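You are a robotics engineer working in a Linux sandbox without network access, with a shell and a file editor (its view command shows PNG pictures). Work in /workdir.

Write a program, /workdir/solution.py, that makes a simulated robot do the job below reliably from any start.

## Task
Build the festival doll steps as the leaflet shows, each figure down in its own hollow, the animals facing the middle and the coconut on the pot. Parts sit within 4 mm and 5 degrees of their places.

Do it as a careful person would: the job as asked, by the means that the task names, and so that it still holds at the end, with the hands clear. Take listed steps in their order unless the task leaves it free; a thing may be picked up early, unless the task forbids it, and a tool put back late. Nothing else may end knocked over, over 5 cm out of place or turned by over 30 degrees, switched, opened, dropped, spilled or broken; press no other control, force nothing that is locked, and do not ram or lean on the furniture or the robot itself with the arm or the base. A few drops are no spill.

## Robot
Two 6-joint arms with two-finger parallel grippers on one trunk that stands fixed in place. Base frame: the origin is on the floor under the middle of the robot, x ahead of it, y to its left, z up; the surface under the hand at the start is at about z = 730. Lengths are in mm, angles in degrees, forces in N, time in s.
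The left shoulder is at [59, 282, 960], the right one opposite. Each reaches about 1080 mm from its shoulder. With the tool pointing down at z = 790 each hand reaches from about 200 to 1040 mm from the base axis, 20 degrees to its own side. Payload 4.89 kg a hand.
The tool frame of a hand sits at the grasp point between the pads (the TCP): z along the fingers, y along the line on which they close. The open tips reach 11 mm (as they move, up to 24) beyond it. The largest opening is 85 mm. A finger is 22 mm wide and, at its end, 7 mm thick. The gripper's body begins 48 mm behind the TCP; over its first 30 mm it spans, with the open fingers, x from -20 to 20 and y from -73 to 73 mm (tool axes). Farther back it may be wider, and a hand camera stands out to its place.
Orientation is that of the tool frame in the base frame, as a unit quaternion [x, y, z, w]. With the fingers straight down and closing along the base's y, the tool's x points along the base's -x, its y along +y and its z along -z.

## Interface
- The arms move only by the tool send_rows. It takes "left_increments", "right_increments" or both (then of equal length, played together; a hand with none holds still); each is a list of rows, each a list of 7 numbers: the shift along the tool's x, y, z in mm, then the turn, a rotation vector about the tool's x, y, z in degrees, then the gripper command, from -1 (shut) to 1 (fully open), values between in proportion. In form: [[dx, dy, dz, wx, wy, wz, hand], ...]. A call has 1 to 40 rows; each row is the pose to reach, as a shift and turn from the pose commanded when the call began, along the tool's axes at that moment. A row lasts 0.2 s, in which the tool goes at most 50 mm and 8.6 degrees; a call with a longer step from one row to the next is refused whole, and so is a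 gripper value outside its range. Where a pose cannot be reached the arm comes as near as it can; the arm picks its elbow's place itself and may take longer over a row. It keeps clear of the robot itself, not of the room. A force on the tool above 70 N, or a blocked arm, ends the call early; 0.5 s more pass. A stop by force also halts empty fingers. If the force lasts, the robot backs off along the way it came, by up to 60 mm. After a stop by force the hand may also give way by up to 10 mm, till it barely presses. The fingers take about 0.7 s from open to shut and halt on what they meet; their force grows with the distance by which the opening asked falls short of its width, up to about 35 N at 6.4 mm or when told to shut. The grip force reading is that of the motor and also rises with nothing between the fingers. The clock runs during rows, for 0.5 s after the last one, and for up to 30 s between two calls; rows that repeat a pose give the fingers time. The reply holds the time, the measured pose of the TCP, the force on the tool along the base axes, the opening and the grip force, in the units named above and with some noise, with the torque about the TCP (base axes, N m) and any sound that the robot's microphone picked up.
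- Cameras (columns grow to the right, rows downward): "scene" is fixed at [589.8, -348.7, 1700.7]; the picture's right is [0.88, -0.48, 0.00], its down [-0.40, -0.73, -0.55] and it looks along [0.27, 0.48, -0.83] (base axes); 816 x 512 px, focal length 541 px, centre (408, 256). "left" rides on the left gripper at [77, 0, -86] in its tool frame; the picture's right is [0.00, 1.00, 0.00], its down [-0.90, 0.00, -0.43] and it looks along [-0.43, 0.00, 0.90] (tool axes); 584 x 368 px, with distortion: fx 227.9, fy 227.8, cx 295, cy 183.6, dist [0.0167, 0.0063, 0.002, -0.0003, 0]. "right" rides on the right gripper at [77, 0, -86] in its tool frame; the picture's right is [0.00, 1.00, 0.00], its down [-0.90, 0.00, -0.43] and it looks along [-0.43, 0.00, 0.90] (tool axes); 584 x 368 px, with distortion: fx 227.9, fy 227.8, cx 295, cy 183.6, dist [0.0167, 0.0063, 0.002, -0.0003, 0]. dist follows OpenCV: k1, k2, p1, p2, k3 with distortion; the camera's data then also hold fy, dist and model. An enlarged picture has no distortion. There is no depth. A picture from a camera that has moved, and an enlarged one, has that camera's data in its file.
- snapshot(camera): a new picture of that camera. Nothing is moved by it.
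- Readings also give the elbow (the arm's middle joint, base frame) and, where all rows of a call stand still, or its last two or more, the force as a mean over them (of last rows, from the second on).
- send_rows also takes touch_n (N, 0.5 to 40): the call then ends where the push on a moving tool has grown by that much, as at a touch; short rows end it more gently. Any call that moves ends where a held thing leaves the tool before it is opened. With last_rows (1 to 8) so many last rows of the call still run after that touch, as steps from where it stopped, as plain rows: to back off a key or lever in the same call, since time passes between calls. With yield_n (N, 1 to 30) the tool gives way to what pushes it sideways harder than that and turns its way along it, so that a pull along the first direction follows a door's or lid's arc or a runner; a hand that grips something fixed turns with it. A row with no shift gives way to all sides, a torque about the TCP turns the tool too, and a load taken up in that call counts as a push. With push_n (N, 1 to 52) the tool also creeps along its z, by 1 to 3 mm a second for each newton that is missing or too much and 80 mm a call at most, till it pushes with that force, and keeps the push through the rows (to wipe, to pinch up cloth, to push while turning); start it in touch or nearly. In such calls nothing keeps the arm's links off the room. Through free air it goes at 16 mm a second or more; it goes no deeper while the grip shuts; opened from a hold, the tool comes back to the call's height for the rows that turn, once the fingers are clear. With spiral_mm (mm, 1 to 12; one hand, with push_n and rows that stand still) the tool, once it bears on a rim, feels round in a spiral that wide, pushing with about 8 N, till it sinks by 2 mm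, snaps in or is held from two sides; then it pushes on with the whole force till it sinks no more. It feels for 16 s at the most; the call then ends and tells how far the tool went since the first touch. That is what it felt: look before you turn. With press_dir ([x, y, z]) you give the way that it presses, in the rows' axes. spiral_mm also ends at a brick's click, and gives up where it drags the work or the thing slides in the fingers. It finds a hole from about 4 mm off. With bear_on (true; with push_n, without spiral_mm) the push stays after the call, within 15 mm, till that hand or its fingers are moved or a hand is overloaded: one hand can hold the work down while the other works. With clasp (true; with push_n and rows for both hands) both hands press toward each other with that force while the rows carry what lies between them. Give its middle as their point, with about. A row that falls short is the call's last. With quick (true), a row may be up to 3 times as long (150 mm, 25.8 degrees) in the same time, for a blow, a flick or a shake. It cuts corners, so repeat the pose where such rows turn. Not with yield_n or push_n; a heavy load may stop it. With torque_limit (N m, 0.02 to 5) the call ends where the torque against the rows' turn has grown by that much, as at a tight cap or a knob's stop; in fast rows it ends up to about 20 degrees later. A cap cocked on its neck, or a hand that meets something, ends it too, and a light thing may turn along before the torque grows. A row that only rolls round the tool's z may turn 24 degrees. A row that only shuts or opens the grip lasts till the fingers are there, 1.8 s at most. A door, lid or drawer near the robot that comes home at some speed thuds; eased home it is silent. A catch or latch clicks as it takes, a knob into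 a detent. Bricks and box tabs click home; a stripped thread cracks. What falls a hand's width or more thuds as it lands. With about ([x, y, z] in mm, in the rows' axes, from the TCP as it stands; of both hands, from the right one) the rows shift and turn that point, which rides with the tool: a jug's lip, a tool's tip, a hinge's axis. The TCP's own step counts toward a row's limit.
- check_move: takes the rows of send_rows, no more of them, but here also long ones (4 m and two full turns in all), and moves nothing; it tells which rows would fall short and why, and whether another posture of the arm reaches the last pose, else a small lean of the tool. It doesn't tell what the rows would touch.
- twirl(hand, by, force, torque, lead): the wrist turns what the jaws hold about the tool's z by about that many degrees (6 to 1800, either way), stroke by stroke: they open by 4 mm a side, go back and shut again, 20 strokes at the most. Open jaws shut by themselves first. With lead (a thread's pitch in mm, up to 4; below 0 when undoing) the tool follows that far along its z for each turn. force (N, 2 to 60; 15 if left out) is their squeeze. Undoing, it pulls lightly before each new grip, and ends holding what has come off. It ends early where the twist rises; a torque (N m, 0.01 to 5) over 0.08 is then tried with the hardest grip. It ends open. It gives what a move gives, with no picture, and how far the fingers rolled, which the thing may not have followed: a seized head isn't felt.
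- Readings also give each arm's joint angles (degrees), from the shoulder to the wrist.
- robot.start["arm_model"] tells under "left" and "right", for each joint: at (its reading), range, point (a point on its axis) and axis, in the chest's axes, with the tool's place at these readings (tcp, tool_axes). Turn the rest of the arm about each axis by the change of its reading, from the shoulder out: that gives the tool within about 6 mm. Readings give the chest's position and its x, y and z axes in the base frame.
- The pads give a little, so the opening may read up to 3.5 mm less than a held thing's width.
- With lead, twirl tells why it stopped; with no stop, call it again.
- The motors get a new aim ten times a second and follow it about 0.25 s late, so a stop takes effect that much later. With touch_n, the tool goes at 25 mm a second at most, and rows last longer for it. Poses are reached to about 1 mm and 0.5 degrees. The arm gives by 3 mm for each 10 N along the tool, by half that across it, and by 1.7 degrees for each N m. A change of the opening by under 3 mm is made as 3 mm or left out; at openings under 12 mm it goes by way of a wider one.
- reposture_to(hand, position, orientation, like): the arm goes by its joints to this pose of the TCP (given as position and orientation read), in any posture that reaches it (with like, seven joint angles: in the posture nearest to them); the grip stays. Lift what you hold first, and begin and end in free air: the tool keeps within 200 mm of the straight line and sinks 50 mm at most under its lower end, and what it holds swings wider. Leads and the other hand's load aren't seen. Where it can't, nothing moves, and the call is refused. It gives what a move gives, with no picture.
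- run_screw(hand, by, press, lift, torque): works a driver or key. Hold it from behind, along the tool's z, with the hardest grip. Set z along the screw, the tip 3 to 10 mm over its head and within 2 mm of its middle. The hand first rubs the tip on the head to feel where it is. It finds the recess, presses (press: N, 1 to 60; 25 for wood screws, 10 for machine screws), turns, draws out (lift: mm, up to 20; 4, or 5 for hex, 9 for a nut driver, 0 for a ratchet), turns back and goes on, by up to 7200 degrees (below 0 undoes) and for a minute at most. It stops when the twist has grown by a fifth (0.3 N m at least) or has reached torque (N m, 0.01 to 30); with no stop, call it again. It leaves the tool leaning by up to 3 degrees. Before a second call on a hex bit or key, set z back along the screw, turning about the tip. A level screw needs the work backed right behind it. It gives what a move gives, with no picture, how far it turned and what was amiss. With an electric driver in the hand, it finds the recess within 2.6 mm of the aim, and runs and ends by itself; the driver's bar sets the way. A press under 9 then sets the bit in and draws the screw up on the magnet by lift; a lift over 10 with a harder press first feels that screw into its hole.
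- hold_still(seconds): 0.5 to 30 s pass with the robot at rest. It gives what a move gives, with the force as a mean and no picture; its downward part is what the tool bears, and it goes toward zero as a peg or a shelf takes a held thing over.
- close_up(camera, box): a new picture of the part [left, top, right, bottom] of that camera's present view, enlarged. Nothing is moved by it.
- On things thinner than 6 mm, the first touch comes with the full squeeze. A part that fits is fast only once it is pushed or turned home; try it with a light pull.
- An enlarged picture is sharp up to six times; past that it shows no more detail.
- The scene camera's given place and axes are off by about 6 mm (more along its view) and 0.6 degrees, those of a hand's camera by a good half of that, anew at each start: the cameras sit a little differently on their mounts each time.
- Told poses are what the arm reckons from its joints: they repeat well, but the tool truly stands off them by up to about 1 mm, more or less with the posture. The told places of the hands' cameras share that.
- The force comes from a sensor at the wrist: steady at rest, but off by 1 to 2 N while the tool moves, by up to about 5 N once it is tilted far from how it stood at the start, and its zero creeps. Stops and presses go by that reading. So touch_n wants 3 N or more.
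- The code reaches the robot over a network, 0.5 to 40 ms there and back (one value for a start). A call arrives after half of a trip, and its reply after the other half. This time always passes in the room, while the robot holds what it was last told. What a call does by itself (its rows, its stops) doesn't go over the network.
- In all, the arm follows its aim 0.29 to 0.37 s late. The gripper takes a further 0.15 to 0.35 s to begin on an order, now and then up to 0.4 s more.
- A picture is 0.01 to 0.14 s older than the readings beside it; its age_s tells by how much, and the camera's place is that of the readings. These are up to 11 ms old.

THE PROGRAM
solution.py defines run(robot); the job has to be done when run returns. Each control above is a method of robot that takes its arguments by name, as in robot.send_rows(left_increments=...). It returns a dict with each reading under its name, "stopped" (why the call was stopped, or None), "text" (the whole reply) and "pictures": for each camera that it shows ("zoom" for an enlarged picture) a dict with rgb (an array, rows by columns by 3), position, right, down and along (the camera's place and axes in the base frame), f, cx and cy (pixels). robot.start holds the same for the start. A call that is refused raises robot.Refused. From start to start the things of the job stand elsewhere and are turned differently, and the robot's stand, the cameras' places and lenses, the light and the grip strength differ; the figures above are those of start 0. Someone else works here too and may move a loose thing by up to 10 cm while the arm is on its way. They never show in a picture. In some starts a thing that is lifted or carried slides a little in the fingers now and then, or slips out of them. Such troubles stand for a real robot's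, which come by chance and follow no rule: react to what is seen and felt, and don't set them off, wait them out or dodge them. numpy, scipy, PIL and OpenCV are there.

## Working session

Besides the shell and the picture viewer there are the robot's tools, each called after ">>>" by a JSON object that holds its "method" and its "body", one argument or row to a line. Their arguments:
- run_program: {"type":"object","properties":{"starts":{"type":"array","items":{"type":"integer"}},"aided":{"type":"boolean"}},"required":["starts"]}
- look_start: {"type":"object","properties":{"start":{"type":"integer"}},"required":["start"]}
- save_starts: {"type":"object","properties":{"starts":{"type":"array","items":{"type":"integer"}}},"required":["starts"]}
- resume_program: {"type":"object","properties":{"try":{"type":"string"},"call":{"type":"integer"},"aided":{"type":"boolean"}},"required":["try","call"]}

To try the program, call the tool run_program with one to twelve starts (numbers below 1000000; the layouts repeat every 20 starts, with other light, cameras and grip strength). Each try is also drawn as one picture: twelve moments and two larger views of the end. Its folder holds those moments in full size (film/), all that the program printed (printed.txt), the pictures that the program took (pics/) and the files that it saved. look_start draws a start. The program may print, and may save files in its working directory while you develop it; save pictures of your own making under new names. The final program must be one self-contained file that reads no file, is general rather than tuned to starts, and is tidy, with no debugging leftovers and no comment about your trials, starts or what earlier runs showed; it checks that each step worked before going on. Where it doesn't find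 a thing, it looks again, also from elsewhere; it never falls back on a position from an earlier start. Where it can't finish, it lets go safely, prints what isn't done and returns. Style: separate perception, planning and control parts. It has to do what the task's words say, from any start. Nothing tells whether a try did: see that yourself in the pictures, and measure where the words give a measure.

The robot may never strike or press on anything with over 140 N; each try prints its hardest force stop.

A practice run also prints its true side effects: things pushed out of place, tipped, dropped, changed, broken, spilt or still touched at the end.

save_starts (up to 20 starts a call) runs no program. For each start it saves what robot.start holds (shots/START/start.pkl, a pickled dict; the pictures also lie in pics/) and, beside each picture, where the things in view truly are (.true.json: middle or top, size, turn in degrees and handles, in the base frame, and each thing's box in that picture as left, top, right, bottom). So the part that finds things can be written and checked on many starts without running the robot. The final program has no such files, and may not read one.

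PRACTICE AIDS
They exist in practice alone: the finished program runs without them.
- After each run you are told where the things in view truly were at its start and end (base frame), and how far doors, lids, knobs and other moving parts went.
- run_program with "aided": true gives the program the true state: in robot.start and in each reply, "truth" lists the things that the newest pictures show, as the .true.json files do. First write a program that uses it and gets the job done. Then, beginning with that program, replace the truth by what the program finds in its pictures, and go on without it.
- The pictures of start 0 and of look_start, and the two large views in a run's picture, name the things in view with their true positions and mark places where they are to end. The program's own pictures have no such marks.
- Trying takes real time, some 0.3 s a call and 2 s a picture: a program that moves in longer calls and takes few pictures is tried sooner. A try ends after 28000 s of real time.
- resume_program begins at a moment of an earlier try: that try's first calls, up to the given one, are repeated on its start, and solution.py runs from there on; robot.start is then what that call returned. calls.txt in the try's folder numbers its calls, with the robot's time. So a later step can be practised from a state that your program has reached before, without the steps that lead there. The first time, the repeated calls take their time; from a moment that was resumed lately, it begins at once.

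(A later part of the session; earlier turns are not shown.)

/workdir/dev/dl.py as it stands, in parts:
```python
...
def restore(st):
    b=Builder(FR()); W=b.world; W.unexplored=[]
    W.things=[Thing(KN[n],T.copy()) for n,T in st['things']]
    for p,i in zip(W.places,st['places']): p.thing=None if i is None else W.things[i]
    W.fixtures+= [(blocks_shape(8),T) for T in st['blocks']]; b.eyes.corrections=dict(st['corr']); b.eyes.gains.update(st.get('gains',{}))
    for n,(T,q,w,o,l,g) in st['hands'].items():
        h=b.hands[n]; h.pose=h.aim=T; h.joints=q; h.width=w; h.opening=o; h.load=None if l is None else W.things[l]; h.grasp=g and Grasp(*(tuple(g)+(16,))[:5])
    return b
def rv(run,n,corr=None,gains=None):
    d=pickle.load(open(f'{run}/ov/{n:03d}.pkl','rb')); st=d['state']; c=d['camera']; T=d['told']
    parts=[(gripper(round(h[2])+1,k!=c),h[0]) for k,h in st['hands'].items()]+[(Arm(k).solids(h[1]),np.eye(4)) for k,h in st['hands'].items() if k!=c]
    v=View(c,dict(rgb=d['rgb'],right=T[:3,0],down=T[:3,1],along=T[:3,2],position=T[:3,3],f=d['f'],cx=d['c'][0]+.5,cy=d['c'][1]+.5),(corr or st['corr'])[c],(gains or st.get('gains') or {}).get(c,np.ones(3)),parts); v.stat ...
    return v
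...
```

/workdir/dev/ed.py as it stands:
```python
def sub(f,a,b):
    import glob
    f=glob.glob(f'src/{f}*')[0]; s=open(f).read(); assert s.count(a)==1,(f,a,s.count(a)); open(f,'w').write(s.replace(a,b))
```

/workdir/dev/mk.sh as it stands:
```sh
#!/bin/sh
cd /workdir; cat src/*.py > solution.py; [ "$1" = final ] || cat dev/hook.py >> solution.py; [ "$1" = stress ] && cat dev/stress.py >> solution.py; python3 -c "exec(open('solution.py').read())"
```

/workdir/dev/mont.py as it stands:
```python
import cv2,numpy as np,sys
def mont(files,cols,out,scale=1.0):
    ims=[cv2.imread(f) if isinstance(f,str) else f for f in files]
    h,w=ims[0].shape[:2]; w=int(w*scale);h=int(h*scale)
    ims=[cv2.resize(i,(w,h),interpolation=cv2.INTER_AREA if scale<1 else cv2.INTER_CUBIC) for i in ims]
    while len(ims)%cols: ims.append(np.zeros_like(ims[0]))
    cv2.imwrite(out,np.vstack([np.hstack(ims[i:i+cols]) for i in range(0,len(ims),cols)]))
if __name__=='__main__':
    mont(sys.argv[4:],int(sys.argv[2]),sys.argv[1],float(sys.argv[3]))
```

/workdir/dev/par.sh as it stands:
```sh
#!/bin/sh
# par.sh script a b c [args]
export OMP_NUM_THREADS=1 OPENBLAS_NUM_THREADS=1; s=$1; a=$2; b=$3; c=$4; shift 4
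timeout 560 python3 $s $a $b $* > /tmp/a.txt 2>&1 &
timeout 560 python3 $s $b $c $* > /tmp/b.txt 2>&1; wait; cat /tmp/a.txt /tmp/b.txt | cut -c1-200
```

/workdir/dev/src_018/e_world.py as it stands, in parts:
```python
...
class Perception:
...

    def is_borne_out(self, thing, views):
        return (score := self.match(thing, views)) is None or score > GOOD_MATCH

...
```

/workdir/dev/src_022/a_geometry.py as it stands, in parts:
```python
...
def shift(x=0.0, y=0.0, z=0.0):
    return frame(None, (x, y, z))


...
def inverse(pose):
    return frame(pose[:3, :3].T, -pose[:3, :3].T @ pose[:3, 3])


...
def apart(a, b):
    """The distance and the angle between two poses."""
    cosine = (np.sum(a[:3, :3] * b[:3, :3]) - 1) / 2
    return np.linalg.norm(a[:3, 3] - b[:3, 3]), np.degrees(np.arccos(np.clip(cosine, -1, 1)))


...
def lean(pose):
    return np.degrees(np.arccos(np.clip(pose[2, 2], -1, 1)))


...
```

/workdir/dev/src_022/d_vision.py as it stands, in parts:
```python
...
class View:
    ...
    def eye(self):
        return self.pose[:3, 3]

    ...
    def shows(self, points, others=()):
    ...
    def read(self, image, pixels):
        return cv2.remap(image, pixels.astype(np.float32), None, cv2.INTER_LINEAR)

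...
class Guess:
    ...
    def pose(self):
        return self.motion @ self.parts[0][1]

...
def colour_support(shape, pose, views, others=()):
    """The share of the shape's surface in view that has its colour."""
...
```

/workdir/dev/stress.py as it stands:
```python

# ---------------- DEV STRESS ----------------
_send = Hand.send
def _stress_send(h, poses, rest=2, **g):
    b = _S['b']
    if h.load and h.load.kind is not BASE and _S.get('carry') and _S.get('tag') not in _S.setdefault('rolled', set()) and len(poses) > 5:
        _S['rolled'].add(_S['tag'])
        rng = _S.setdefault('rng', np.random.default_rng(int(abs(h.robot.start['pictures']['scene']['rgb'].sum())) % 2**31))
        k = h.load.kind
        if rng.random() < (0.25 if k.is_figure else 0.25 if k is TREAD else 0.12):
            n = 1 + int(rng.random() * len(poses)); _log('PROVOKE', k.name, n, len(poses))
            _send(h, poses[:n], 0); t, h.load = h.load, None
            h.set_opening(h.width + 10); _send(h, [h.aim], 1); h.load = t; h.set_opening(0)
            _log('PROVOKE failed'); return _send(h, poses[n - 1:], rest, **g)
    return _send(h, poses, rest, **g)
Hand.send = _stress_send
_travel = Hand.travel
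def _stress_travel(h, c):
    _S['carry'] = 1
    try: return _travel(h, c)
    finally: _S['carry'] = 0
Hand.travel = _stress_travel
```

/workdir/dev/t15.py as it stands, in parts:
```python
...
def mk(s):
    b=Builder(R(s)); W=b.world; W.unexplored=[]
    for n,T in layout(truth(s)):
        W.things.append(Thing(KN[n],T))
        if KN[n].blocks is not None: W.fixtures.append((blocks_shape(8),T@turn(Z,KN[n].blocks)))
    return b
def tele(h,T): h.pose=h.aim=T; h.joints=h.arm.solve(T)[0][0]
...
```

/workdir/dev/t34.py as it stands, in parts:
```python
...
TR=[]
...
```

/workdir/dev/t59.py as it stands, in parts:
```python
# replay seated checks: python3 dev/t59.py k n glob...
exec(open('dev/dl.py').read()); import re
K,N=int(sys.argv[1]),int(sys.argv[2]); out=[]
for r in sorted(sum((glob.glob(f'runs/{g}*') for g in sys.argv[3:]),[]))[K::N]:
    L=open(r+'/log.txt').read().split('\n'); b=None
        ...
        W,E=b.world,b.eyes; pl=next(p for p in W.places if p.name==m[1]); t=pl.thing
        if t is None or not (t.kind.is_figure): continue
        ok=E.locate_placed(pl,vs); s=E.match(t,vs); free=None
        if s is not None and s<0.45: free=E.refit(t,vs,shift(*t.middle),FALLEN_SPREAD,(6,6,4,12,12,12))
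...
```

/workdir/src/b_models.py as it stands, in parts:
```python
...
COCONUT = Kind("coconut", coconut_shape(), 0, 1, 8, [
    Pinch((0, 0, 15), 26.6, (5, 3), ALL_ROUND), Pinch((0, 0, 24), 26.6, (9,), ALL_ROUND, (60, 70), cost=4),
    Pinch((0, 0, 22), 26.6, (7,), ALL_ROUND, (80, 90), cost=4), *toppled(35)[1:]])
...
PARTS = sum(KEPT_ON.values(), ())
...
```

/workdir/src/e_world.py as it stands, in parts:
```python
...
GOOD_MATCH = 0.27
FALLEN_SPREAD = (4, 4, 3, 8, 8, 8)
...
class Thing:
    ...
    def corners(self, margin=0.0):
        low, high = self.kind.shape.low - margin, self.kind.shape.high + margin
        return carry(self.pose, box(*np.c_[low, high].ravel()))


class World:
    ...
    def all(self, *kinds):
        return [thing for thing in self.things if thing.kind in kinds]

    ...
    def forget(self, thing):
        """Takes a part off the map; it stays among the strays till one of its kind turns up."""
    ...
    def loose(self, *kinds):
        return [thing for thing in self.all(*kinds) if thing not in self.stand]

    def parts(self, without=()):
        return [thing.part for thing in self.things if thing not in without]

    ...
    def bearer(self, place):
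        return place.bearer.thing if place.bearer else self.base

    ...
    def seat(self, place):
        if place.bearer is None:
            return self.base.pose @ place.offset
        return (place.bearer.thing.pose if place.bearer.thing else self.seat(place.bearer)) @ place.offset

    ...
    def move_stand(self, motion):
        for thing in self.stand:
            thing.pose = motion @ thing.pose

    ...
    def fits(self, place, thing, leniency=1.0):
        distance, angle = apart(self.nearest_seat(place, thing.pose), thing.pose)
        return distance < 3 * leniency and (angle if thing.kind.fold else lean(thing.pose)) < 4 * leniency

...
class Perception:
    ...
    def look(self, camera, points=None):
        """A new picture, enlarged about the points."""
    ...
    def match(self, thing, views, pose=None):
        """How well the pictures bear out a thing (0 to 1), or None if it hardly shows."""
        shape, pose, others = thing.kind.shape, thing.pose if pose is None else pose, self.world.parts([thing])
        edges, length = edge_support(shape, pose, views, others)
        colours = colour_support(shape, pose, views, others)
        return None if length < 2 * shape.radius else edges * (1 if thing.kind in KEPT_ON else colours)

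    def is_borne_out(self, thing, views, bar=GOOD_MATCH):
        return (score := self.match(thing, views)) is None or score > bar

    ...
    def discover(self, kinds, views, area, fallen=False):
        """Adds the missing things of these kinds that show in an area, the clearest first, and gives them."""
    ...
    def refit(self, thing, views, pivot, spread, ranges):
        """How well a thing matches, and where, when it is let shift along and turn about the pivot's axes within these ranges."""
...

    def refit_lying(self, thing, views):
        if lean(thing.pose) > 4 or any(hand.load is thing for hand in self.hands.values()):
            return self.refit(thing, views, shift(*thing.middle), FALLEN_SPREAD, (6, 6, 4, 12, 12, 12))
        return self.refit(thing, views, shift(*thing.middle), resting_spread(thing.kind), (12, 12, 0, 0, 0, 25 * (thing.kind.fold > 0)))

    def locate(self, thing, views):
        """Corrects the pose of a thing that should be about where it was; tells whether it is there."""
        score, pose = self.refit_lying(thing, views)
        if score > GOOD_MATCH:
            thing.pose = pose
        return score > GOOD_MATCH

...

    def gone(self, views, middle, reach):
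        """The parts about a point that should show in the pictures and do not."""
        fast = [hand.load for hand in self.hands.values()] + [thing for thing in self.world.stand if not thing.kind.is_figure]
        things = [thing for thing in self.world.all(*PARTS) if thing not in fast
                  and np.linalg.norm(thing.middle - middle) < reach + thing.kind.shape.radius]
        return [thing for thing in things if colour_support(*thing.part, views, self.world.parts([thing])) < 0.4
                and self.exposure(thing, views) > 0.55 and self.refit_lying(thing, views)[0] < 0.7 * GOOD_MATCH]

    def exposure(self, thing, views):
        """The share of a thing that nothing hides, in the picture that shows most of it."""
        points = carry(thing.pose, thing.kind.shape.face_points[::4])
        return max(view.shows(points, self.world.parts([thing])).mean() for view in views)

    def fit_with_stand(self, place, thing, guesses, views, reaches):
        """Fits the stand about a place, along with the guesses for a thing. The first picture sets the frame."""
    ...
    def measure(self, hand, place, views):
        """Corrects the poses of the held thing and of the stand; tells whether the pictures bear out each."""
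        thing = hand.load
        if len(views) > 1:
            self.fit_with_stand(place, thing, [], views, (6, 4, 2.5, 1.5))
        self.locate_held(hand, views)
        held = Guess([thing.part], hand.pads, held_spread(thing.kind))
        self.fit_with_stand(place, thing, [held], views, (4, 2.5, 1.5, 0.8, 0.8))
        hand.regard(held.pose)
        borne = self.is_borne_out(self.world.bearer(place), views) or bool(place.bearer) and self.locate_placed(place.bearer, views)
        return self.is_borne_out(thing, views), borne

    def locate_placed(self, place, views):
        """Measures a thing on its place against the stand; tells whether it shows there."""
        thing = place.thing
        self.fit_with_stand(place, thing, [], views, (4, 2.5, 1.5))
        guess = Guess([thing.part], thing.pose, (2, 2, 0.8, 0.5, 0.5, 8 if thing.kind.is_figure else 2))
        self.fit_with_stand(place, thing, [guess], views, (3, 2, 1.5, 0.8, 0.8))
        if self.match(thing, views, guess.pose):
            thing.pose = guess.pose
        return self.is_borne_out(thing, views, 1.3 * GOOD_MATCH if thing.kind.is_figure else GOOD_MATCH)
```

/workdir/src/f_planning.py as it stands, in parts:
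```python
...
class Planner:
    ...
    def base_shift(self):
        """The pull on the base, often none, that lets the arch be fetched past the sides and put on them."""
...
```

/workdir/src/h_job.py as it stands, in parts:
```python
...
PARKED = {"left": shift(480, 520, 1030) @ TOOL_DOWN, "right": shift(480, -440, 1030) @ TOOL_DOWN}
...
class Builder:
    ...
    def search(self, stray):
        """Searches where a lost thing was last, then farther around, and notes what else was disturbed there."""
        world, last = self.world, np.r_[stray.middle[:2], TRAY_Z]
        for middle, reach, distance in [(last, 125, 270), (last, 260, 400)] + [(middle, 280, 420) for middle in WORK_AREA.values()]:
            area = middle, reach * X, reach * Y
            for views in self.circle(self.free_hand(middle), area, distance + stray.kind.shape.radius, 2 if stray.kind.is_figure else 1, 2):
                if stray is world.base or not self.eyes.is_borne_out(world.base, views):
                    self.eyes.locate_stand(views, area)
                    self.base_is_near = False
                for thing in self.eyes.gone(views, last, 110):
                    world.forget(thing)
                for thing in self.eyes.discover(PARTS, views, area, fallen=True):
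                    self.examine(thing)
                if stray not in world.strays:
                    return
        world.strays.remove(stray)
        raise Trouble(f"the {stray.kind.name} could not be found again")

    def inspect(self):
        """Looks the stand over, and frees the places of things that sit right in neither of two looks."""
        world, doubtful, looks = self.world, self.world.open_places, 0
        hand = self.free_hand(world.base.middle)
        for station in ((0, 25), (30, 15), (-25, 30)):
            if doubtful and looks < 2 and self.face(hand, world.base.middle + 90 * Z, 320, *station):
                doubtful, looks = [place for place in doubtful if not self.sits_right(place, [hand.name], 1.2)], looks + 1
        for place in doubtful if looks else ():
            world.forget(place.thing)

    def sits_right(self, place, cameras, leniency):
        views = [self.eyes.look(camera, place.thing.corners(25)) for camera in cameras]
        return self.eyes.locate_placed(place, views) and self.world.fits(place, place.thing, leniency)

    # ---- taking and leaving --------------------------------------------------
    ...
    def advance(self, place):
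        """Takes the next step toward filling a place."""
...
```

```bash
cd /workdir; python3 - <<'E'
exec(open('dev/ed.py').read())
sub('e','''        self.fit_with_stand(place, thing, [], views, (4, 2.5, 1.5))
        guess''','''        if len(views) > 1:
            self.fit_with_stand(place, thing, [], views, (4, 2.5, 1.5))
        guess''')
sub('e','''        """Measures a thing on its place against the stand; tells whether it shows there."""''',
'''        """Measures a thing on its place against the stand; tells whether it shows there, and not much better askew."""''')
sub('e','''        if self.match(thing, views, guess.pose):
            thing.pose = guess.pose
        return self.is_borne_out(thing, views, 1.3 * GOOD_MATCH if thing.kind.is_figure else GOOD_MATCH)
''','''        if (score := self.match(thing, views, guess.pose)) is None:
            return True
        thing.pose = guess.pose
        return score > 1.5 * GOOD_MATCH or score > max(0.85 * GOOD_MATCH, 0.64 * self.refit_askew(thing, views)[0])
''')
sub('e','''    def refit_lying(self, thing, views):
        if lean(thing.pose) > 4 or any(hand.load is thing for hand in self.hands.values()):
            return self.refit(thing, views, shift(*thing.middle), FALLEN_SPREAD, (6, 6, 4, 12, 12, 12))
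''','''    def refit_askew(self, thing, views):
        return self.refit(thing, views, shift(*thing.middle), FALLEN_SPREAD, (6, 6, 4, 12, 12, 12))

    def refit_lying(self, thing, views):
        if lean(thing.pose) > 4 or any(hand.load is thing for hand in self.hands.values()):
            return self.refit_askew(thing, views)
''')
sub('e','''    def is_borne_out(self, thing, views, bar=GOOD_MATCH):
        return (score := self.match(thing, views)) is None or score > bar''','''    def is_borne_out(self, thing, views):
        return (score := self.match(thing, views)) is None or score > GOOD_MATCH''')
sub('e','''        return distance < 3 * leniency and (angle''','''        return distance < (4 if thing.kind.is_figure else 3) * leniency and (angle''')
sub('h','''not self.sits_right(place, [hand.name], 1.2)]''','''not self.sits_right(hand, place)]''')
sub('h','''    def sits_right(self, place, cameras, leniency):
        views = [self.eyes.look(camera, place.thing.corners(25)) for camera in cameras]
        return self.eyes.locate_placed(place, views) and self.world.fits(place, place.thing, leniency)
''','''    def sits_right(self, hand, place):
        """A rough check from afar, which leaves the close measure of the thing as it was."""
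        world, thing = self.world, place.thing
        offset = inverse(world.seat(place)) @ thing.pose
        sits = self.eyes.locate_placed(place, [self.eyes.look(hand.name, thing.corners(25))]) and world.fits(place, thing, 2)
        thing.pose = world.seat(place) @ offset
        return sits
''')
s=open('dev/t59.py').read()
s=s.replace("ok=E.locate_placed(pl,vs); s=","off=inverse(W.seat(pl))@t.pose; ok=E.locate_placed(pl,vs) and W.fits(pl,t,2 if insp else 1); s=").replace("if t is None or not (t.kind.is_figure): continue","if t is None: continue").replace("s<0.45","s<0.4")
s+="        if insp: t.pose=W.seat(pl)@off\n"
open('dev/t59.py','w').write(s)
E
export OMP_NUM_THREADS=1 OPENBLAS_NUM_THREADS=1; (timeout 570 python3 dev/t59.py 0 2 023 018 > /tmp/a.txt 2>&1 & timeout 570 python3 dev/t59.py 1 2 023 018 > /tmp/b.txt 2>&1; wait); cat /tmp/a.txt /tmp/b.txt > /tmp/c.txt; wc -l /tmp/c.txt; awk '$5==0 || ($6!="None" && $6<0.33)' /tmp/c.txt | cut -c1-110 | head -50
```

```text
888 /tmp/c.txt
018_52 106 P right_parrot 0 0.32 d 2.8 a 1.1 old 0.29 2.4 free 0.60 d3.0 l11
018_52 235 I apron 1 0.23 d 0.7 a 0.4 old None 1.7 free 0.19 d1.6 l15
018_52 241 I right_parrot 0 0.26 d 2.6 a 0.8 old 0.26 2.4 free 0.49 d1.3 l9
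018_52 281 P right_parrot 0 0.52 d 4.7 a 1.1 old 0.53 4.6 None
018_52 290 I right_side 1 0.25 d 1.1 a 0.6 old 0.29 1.9 free 0.27 d6.2 l4
018_58 291 P right_cow 0 0.44 d 4.0 a 0.6 old 0.45 2.7 None
023_68 44 P arch 0 0.49 d 5.2 a 3.0 old 0.49 5.2 None
018_51 60 P right_side 0 0.29 d 3.9 a 0.8 old 0.28 3.8 free 0.47 d6.7 l3
018_53 397 I apron 1 0.28 d 1.0 a 2.2 old 0.28 1.2 free 0.15 d6.7 l17
018_55 123 I low_tread 0 0.2 d 1.0 a 0.6 old 0.2 0.9 free 0.40 d14.5 l1
018_55 228 I apron 1 0.29 d 0.5 a 2.5 old 0.3 0.5 free 0.26 d3.9 l2
018_59 42 P left_side 0 0.33 d 1.7 a 0.2 old 0.33 1.6 free 0.56 d2.1 l0
018_59 201 P basket 0 0.56 d 0.9 a 15.5 old 0.49 0.9 None
018_59 241 I basket 0 0.51 d 0.9 a 17.6 old 0.45 1.1 None
023_65 112 P right_cow 1 0.32 d 0.7 a 0.4 old 0.32 0.7 free 0.34 d0.6 l2
023_67 128 I pot 1 0.31 d 4.0 a 1.0 old 0.31 3.9 free 0.37 d4.6 l3
023_67 141 I pot 1 0.31 d 4.9 a 1.0 old 0.31 4.9 free 0.39 d4.1 l2
023_67 177 I pot 1 0.29 d 3.7 a 0.6 old 0.29 3.7 free 0.32 d0.3 l1
```

```bash
cd /workdir; python3 - <<'E'
exec(open('dev/ed.py').read())
sub('e','''        """Measures a thing on its place against the stand; tells whether it shows there, and not much better askew."""''',
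'''        """Measures a thing on its place against the stand, as seated unless it shows much better askew; tells whether it shows."""''')
sub('e','''        return score > 1.5 * GOOD_MATCH or score > max(0.85 * GOOD_MATCH, 0.64 * self.refit_askew(thing, views)[0])
''','''        if score < 1.5 * GOOD_MATCH and (askew := self.refit_askew(thing, views))[0] > 1.55 * score:
            score, thing.pose = askew
        return score > 0.85 * GOOD_MATCH
''')
sub('e','''        borne = self.is_borne_out(self.world.bearer(place), views) or bool(place.bearer) and self.locate_placed(place.bearer, views)
''','''        bearer = self.world.bearer(place)
        borne = self.is_borne_out(bearer, views) or \\
            bool(place.bearer) and self.locate_placed(place.bearer, views) and self.world.fits(place.bearer, bearer)
''')
sub('h','world.fits(place, thing, 2)','world.fits(place, thing, 1.8)')
E
sed -i 's/2 if insp else 1/1.8 if insp else 1/' dev/t59.py
export OMP_NUM_THREADS=1 OPENBLAS_NUM_THREADS=1; (timeout 570 python3 dev/t59.py 0 2 023 018 > /tmp/a.txt 2>&1 & timeout 570 python3 dev/t59.py 1 2 023 018 > /tmp/b.txt 2>&1; wait); cat /tmp/a.txt /tmp/b.txt > /tmp/c.txt; wc -l /tmp/c.txt; awk '$5==0' /tmp/c.txt | cut -c1-110 | head -50; for s in 61 66; do awk '/FILL coconut/{f=1} f' runs/023_start$s/log.txt | grep "discover\|TROUBLE\|MISSING\|FILL" | cut -c1-100 | tail -n +14 | head -24; done
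```

```text
888 /tmp/c.txt
018_52 106 P right_parrot 0 0.6 d 4.4 a 11.0 old 0.29 2.4 None
018_52 241 I right_parrot 0 0.49 d 2.4 a 8.7 old 0.26 2.4 None
018_52 281 P right_parrot 0 0.52 d 4.7 a 1.1 old 0.53 4.6 None
018_58 291 P right_cow 0 0.44 d 4.0 a 0.6 old 0.45 2.7 None
023_68 44 P arch 0 0.49 d 5.2 a 3.0 old 0.49 5.2 None
018_51 60 P right_side 0 0.47 d 9.9 a 3.6 old 0.28 3.8 None
018_55 123 I low_tread 0 0.4 d 13.7 a 0.8 old 0.2 0.9 None
018_59 201 P basket 0 0.56 d 0.9 a 15.5 old 0.49 0.9 None
018_59 241 I basket 0 0.51 d 0.9 a 17.6 old 0.45 1.1 None
 678.6 c291   MISSING ['base']
 678.6 c291   discover coconut (757.9 -202.8 738.8 y116.2 l0.7) 0.56 
 715.4 c299    discover coconut (757.9 -202.3 738.7 y-73.0 l0.4) 0.66 
 741.5 c307   TROUBLE reach_for the coconut was not gripped
 753.4 c318   MISSING ['base']
 753.4 c318   MISSING ['coconut']
 779.5 c323   MISSING ['coconut']
 798.4 c328   MISSING ['coconut']
 825.2 c339   MISSING ['base']
 825.2 c339   MISSING ['coconut']
 849.9 c344   MISSING ['base']
 849.9 c344   MISSING ['coconut']
 878.8 c349   MISSING ['coconut']
 907.0 c360   MISSING ['base']
 907.0 c360   MISSING ['coconut']
 930.5 c365   MISSING ['coconut']
 951.1 c371   MISSING ['base']
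 951.1 c371   MISSING ['coconut']
 982.0 c383   MISSING ['coconut']
1000.8 c388   MISSING ['coconut']
1021.0 c393   MISSING ['coconut']
1021.0 c393   TROUBLE search the coconut could not be found again
1021.0 c393 ==== FILL tower cpu463
1063.2 c405 ==== FILL left elephant cpu470
 795.6 c338   TROUBLE reach_for the coconut was not gripped
 808.0 c349   discover coconut (805.7 -230.0 739.5 y-9.2 l0.7) 0.55 
 808.0 c349   discover elephant (845.7 -218.1 738.9 y-161.1 l0.6) 0.51 
 852.9 c357    discover coconut (805.6 -230.2 739.8 y103.8 l0.4) 0.61 
 880.3 c366    discover elephant (845.1 -218.9 739.7 y-161.5 l0.1) 0.47 
 914.9 c375   TROUBLE reach_for the coconut was not gripped
 927.5 c386   discover coconut (815.7 -230.5 739.7 y119.8 l0.4) 0.59 
 962.7 c394    discover coconut (815.2 -231.0 739.9 y-93.9 l0.4) 0.60 
 988.9 c402   TROUBLE reach_for the coconut was not gripped
 994.9 c412   discover coconut (825.6 -227.7 740.1 y-109.0 l0.6) 0.50 
 994.9 c412   discover elephant (869.9 -214.0 739.2 y-134.1 l1.1) 0.46 
1040.6 c420    discover coconut (825.6 -227.7 740.0 y-120.6 l0.2) 0.60 
1068.2 c429    discover elephant (869.2 -215.1 739.0 y-134.7 l0.3) 0.51 
1094.5 c436   TROUBLE reach_for the coconut was not gripped
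1114.2 c448   discover coconut (837.1 -226.6 740.0 y105.0 l0.4) 0.51 
1144.2 c456    discover coconut (836.8 -226.8 740.0 y-103.8 l0.2) 0.62 
1173.8 c465   TROUBLE reach_for the coconut was not gripped
1187.6 c476   discover coconut (846.6 -229.3 739.5 y-173.5 l0.1) 0.52 
1221.5 c484    discover coconut (846.2 -229.6 739.9 y-95.7 l0.5) 0.60 
1250.5 c492   TROUBLE reach_for the coconut was not gripped
1256.6 c502   discover coconut (866.6 -222.1 740.0 y-127.5 l0.6) 0.49 
1256.6 c502   discover elephant (892.8 -203.2 739.4 y-95.9 l0.9) 0.47 
1302.5 c510    discover coconut (866.2 -222.2 739.9 y-90.2 l0.3) 0.59 
1331.1 c519    discover elephant (892.5 -204.0 739.3 y-94.4 l0.8) 0.48 
```

```bash
cd /workdir; awk '{c=substr($2,2)+0} c>=307&&c<=323' runs/023_start61/log.txt | grep "look" | awk '{printf "%s:%s:%s ",$4,$5,$6}'; echo; awk '{c=substr($2,2)+0} c>=393' runs/023_start61/log.txt | grep "discover\|TROUBLE" | cut -c1-100; echo; awk '{c=substr($2,2)+0} c>=519' runs/023_start66/log.txt | grep "discover\|TROUBLE" | cut -c1-100 | tail -22
```

```text
138:right:f413 139:right:f376 140:right:f492 141:right:f539 142:right:f407 143:right:f501 144:right:f388 145:right:f588 146:right:f401 147:right:f404 148:right:f610 149:right:f473 
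1021.0 c393   TROUBLE search the coconut could not be found again
1101.6 c420   TROUBLE reach_for the elephant is not where it was
1114.8 c431   discover coconut (771.6 -212.9 738.5 y130.6 l0.8) 0.59 
1114.8 c431   discover elephant (796.3 -216.7 737.3 y-148.1 l1.4) 0.46 
1159.0 c439    discover coconut (771.2 -210.6 738.6 y-21.2 l9.1) 0.51 
1186.4 c448    discover elephant (797.0 -217.6 738.2 y-148.7 l0.4) 0.51 
1217.8 c456   TROUBLE reach_for the coconut was not gripped
1229.9 c467   discover coconut (791.1 -223.5 739.0 y0.3 l0.7) 0.57 
1229.9 c467   discover elephant (820.5 -216.5 738.5 y-121.2 l1.2) 0.48 
1275.9 c475    discover coconut (791.3 -223.1 738.6 y-99.7 l0.1) 0.64 
1305.7 c484    discover elephant (820.4 -216.9 737.8 y-120.9 l0.5) 0.47 

1401.8 c545    discover coconut (882.5 -220.4 739.7 y179.1 l2.1) 0.57 
1428.9 c553   TROUBLE reach_for the coconut was not gripped
1725.7 c638   TROUBLE search the coconut could not be found again
1824.7 c665   TROUBLE reach_for the elephant is not where it was
1840.4 c676   discover coconut (898.1 -212.7 740.4 y-123.9 l1.3) 0.56 
1840.4 c676   discover elephant (910.0 -188.8 739.2 y-72.4 l1.2) 0.49 
1886.3 c684    discover coconut (898.5 -212.6 739.8 y-110.8 l0.2) 0.56 
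1915.2 c693    discover elephant (909.3 -189.8 739.5 y-72.4 l1.2) 0.50 
1940.7 c701   TROUBLE reach_for the coconut was not gripped
2047.8 c737   discover coconut (740.3 58.2 750.2 y-12.2 l93.3) 0.35 
2302.7 c812   discover coconut (650.2 794.7 727.5 y163.2 l13.0) 0.41 
2538.6 c887   discover coconut (653.6 787.6 736.7 y-93.5 l9.8) 0.29 
2794.2 c962   discover coconut (650.6 797.9 723.7 y-170.9 l2.9) 0.38 
3046.4 c1037  discover coconut (649.0 802.8 732.5 y57.9 l48.3) 0.33 
3297.3 c1112  discover coconut (651.8 792.4 731.6 y-1.1 l9.1) 0.33 
3496.6 c1187  discover coconut (651.6 788.8 736.1 y-24.1 l43.1) 0.35 
3767.6 c1284  TROUBLE search the coconut could not be found again
3779.9 c1286  TROUBLE reach_for the elephant is not where it was
3787.6 c1296  discover coconut (911.0 -202.0 740.2 y25.6 l1.4) 0.54 
3787.6 c1296  discover elephant (916.3 -176.0 738.5 y-54.8 l1.2) 0.50 
3822.6 c1304   discover coconut (911.4 -201.9 739.7 y57.4 l0.3) 0.57 
3847.7 c1313   discover elephant (915.8 -176.2 739.6 y-54.0 l1.3) 0.47 
```

```bash
cd /workdir; python3 dev/mont.py view/a.png 3 0.85 runs/023_start61/ov/1{38,39,40,42,44,45}.jpg
```

```text
(no output)
```

View /workdir/view/a.png

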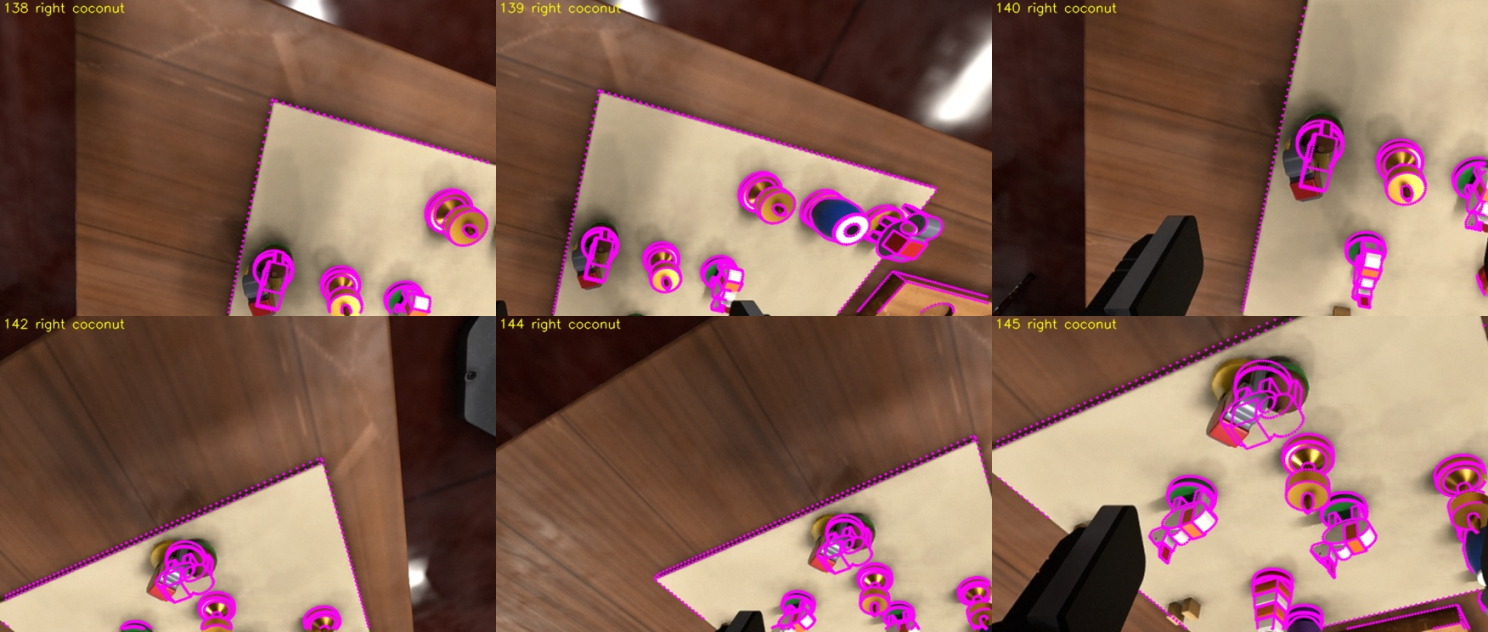

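```bash
cd /workdir; cat > dev/t60.py <<'E'
exec(open('dev/dl.py').read()); import re
K,N=int(sys.argv[1]),int(sys.argv[2]); tot=0
for r in sorted(sum((glob.glob(f'runs/{g}*') for g in sys.argv[3:]),[]))[K::N]:
    L=open(r+'/log.txt').read().split('\n'); c=0
    for i,l in enumerate(L):
        if not l.strip().endswith(' search') or c>5: continue
        j=next((j for j in range(i,len(L)) if ' gone ' in L[j]),None)
        if j is None: continue
        ns=[int(x.split()[3]) for x in L[i:j] if ' look ' in x]; c+=1
        if not ns: continue
        vs=[rv(r,n) for n in ns]; b=restore(vs[-1].state); W,E=b.world,b.eyes
        mid=np.mean([v.eye+v.pose[:3,2]*(v.eye[2]-750)/-v.pose[2,2] for v in vs],0); out=[]
        for t in W.loose(*PARTS):
            if np.linalg.norm(t.middle-mid)<110+t.kind.shape.radius and E.exposure(t,vs)>.55:
                tot+=1; m=E.match(t,vs)
                if m is not None and m<.33:
                    s,p=E.refit_lying(t,vs); out.append('%s %.2f>%.2f d%.0f a%.0f'%(t.kind.name,m,s,*apart(p,t.pose)))
        if out: print(r[5:].replace('start',''),ns[0],' | '.join(out),flush=True)
print(tot)
E
export OMP_NUM_THREADS=1 OPENBLAS_NUM_THREADS=1; (timeout 570 python3 dev/t60.py 0 2 023 018 > /tmp/a.txt 2>&1 & timeout 570 python3 dev/t60.py 1 2 023 018 > /tmp/b.txt 2>&1; wait); cat /tmp/a.txt /tmp/b.txt | cut -c1-160 | head -60
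```

```text
018_52 189 cow 0.20>0.55 d2 a2
018_54 52 tread 0.16>0.45 d3 a1 | tread 0.23>0.73 d3 a1
018_56 27 tread 0.32>0.36 d0 a1 | side 0.19>0.48 d5 a1 | apron 0.18>0.21 d10 a1
018_56 93 basket 0.11>0.47 d11 a7
018_56 126 basket 0.20>0.59 d2 a0
018_56 152 basket 0.02>0.06 d9 a12
018_58 101 basket 0.00>0.04 d20 a5
023_60 81 lamp 0.00>0.00 d13 a0
023_62 127 elephant 0.07>0.53 d13 a3
023_62 141 elephant 0.02>0.13 d19 a9
023_62 159 elephant 0.08>0.44 d9 a11
023_66 96 cow 0.26>0.46 d1 a2
023_66 110 cow 0.29>0.45 d1 a1
023_66 124 elephant 0.12>0.47 d7 a0
023_66 138 elephant 0.07>0.47 d15 a5
023_66 152 elephant 0.02>0.14 d21 a7
023_66 170 cow 0.32>0.42 d1 a1 | elephant 0.08>0.48 d10 a3
105
018_51 25 apron 0.11>0.21 d2 a1 | side 0.13>0.30 d10 a3
018_51 69 tower 0.24>0.27 d1 a0
018_53 111 basket 0.21>0.49 d2 a2
018_53 142 lamp 0.25>0.55 d2 a2 | basket 0.27>0.43 d2 a1 | cow 0.18>0.46 d2 a2
018_59 25 apron 0.33>0.47 d1 a0 | side 0.22>0.40 d7 a3
018_59 140 cow 0.26>0.59 d1 a1
023_61 124 elephant 0.07>0.47 d6 a14
023_61 138 elephant 0.03>0.40 d13 a29
66
```

```bash
cd /workdir; python3 - <<'E'
exec(open('dev/ed.py').read())
s=open('src/e_world.py').read(); a=s.index('    def gone('); b=s.index('    def exposure(')
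s=s[:a]+'''    def in_view(self, views, middle, reach):
        """The parts about a point that might have been disturbed, and that should show in the pictures."""
        fast = [hand.load for hand in self.hands.values()] + [thing for thing in self.world.stand if not thing.kind.is_figure]
        return [thing for thing in self.world.all(*PARTS) if thing not in fast
                and np.linalg.norm(thing.middle - middle) < reach + thing.kind.shape.radius and self.exposure(thing, views) > 0.55]

    def gone(self, views, middle, reach):
        """The parts about a point of which the pictures show no trace."""
        return [thing for thing in self.in_view(views, middle, reach) if colour_support(*thing.part, views, self.world.parts([thing])) < 0.4
                and self.refit_lying(thing, views)[0] < 0.7 * GOOD_MATCH]

    def review(self, views, middle, reach):
        """Corrects the loose parts about a point that were pushed a little, and forgets what is no longer there."""
        for thing in self.in_view(views, middle, reach):
            if thing not in self.world.stand and not self.is_borne_out(thing, views) and not self.locate(thing, views):
                self.world.forget(thing)
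        for thing in self.gone(views, middle, reach):
            self.world.forget(thing)

'''+s[b:]
open('src/e_world.py','w').write(s)
sub('h','''                for thing in self.eyes.gone(views, last, 110):
                    world.forget(thing)
''','''                self.eyes.review(views, last, 110)
''')
E
cat > dev/t61.py <<'E'
exec(open('dev/dl.py').read())
r='runs/023_start61'; vs=[rv(r,n) for n in range(138,146)]; b=restore(vs[-1].state); W,E=b.world,b.eyes; last=np.array([758,-202,738.])
t0=time.time(); E.review(vs,last,110); print([s.kind.name for s in W.strays],time.time()-t0)
print([(t.kind.name,t.middle,E.match(t,vs)) for t in E.discover(PARTS,vs,(last,125*X,125*Y),fallen=True)])
E
python3 dev/t61.py; dev/par.sh dev/t34.py 0 5 10 coconut; timeout 300 python3 dev/t51.py 0 7 2>&1 | grep -i "cocon\|Err\|Trace" | cut -c1-120; cat dev/t51.py | head -20
```

```text
[] 4.4755470752716064
[('coconut', array([ 771.91, -212.44,  756.39]), np.float64(0.5727280686127223))]
ok   0 coconut [863 178 842] l126 l:coct32/g43 HO r:coct71/g4 PUTt70 12s
ok   1 coconut [866  91 748] l0 r:coct30/g2 SD0 l:coct0/g1 PUTt0 6s
ok   2 coconut [809  18 756] l180 l:coct50/g14 HO r:coct56/g7 PUTt60 8s
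ok   3 coconut [784 -56 756] l180 l:coct4/g40 HO r:coct33/g7 UNREACH PUTt60 8s
ok   4 coconut [816  38 756] l180 l:coct50/g14 HO r:coct56/g7 PUTt60 8s
ok   5 coconut [ 723 -207  751] l100 l:coct10/g7 PUTt90 4s
ok   6 coconut [ 721 -180  751] l100 r:coct21/g5 PUTt80 3s
ok   7 coconut [823   0 756] l180 l:coct50/g14 HO r:coct41/g7 PUTt60 6s
ok   8 coconut [869 133 842] l126 l:coct7/g42 HO r:coct35/g4 PUTt70 J6/0s 25s
ok   9 coconut [837  -5 751] l100 l:coct15/g8 SD100 l:coct12/g7 PUTt90 9s
  coconut 3 from [ 740. -225.  777.] to [860. 235. 930.] minx [ 740. -225.  777.] maxz 1019 len 637
  coconut 3 from [ 682. -218.  778.] to [863. 229. 930.] minx [ 682. -218.  778.] maxz 1003 len 614
# carry paths: min x of load, heights
exec(open("dev/t34.py").read().rsplit("if __name__",1)[0])
_tr=Hand.travel
def travel(h,c):
    if h.load:
        J=np.vstack([np.linspace(a,b,30) for a,b in zip(c,c[1:])]); T=h.arm.tool(J)@inverse(h.grasp.pose); m=T[:,:3,:3]@h.load.kind.shape.middle+T[:,:3,3]
        k=m[:,0].argmin()
        print(' ',h.load.kind.name,len(c),'from',m[0].round(),'to',m[-1].round(),'minx',m[k].round(),'maxz %.0f'%m[:,2].max(),'len %.0f'%np.linalg.norm(np.diff(m,axis=0),axis=1).sum())
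    _tr(h,c)
Hand.travel=travel
for s in map(int,sys.argv[1:]):
    b=mk(s); W,P=b.world,b.planner
    for h in b.hands.values(): tele(h,PARKED[h.name])
    W.move_stand(shift(*P.base_shift())); b.base_is_near=True; print(s)
    for pl in W.places:
        for i in range(6):
            if not pl.thing: b.advance(pl)
```

```bash
cd /workdir; cat > dev/t62.py <<'E'
exec(open("dev/t34.py").read().rsplit("if __name__",1)[0])
for s in range(int(sys.argv[1]),int(sys.argv[2])):
    b=mk(s); W,P=b.world,b.planner
    for h in b.hands.values(): tele(h,PARKED[h.name])
    W.move_stand(shift(*P.base_shift())); b.base_is_near=True; TR.clear()
    for pl in W.places:
        if pl.kind is COCONUT: break
        t=W.loose(pl.kind)[0]; t.pose=W.seat(pl); pl.thing=t
    for i in range(4):
        if not pl.thing: b.advance(pl)
    print(s,*TR,end='; ')
E
dev/par.sh dev/t62.py 0 10 20; cat /tmp/a.txt /tmp/b.txt | cut -c200-; cp -r src dev/src_023; dev/mk.sh
```

```text
0 l:coct10/g1 PUTt10; 1 l:coct10/g1 PUTt10; 2 l:coct0/g1 PUTt0; 3 l:coct0/g1 PUTt0; 4 l:coct0/g1 PUTt0; 5 l:coct0/g1 PUTt0; 6 l:coct10/g1 PUTt10; 7 l:coct0/g1 PUTt0; 8 l:coct0/g1 PUTt0; 9 l:coct0/g1 P
PUTt0; 10 l:coct0/g1 PUTt0; 11 l:coct10/g1 PUTt10; 12 l:coct0/g1 PUTt0; 13 l:coct0/g1 PUTt0; 14 l:coct0/g1 PUTt0; 15 l:coct0/g1 PUTt0; 16 l:coct10/g1 PUTt10; 17 l:coct0/g1 PUTt0; 18 l:coct0/g1 PUTt0; 19 l:coct0/g1 PUTt0; 
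```

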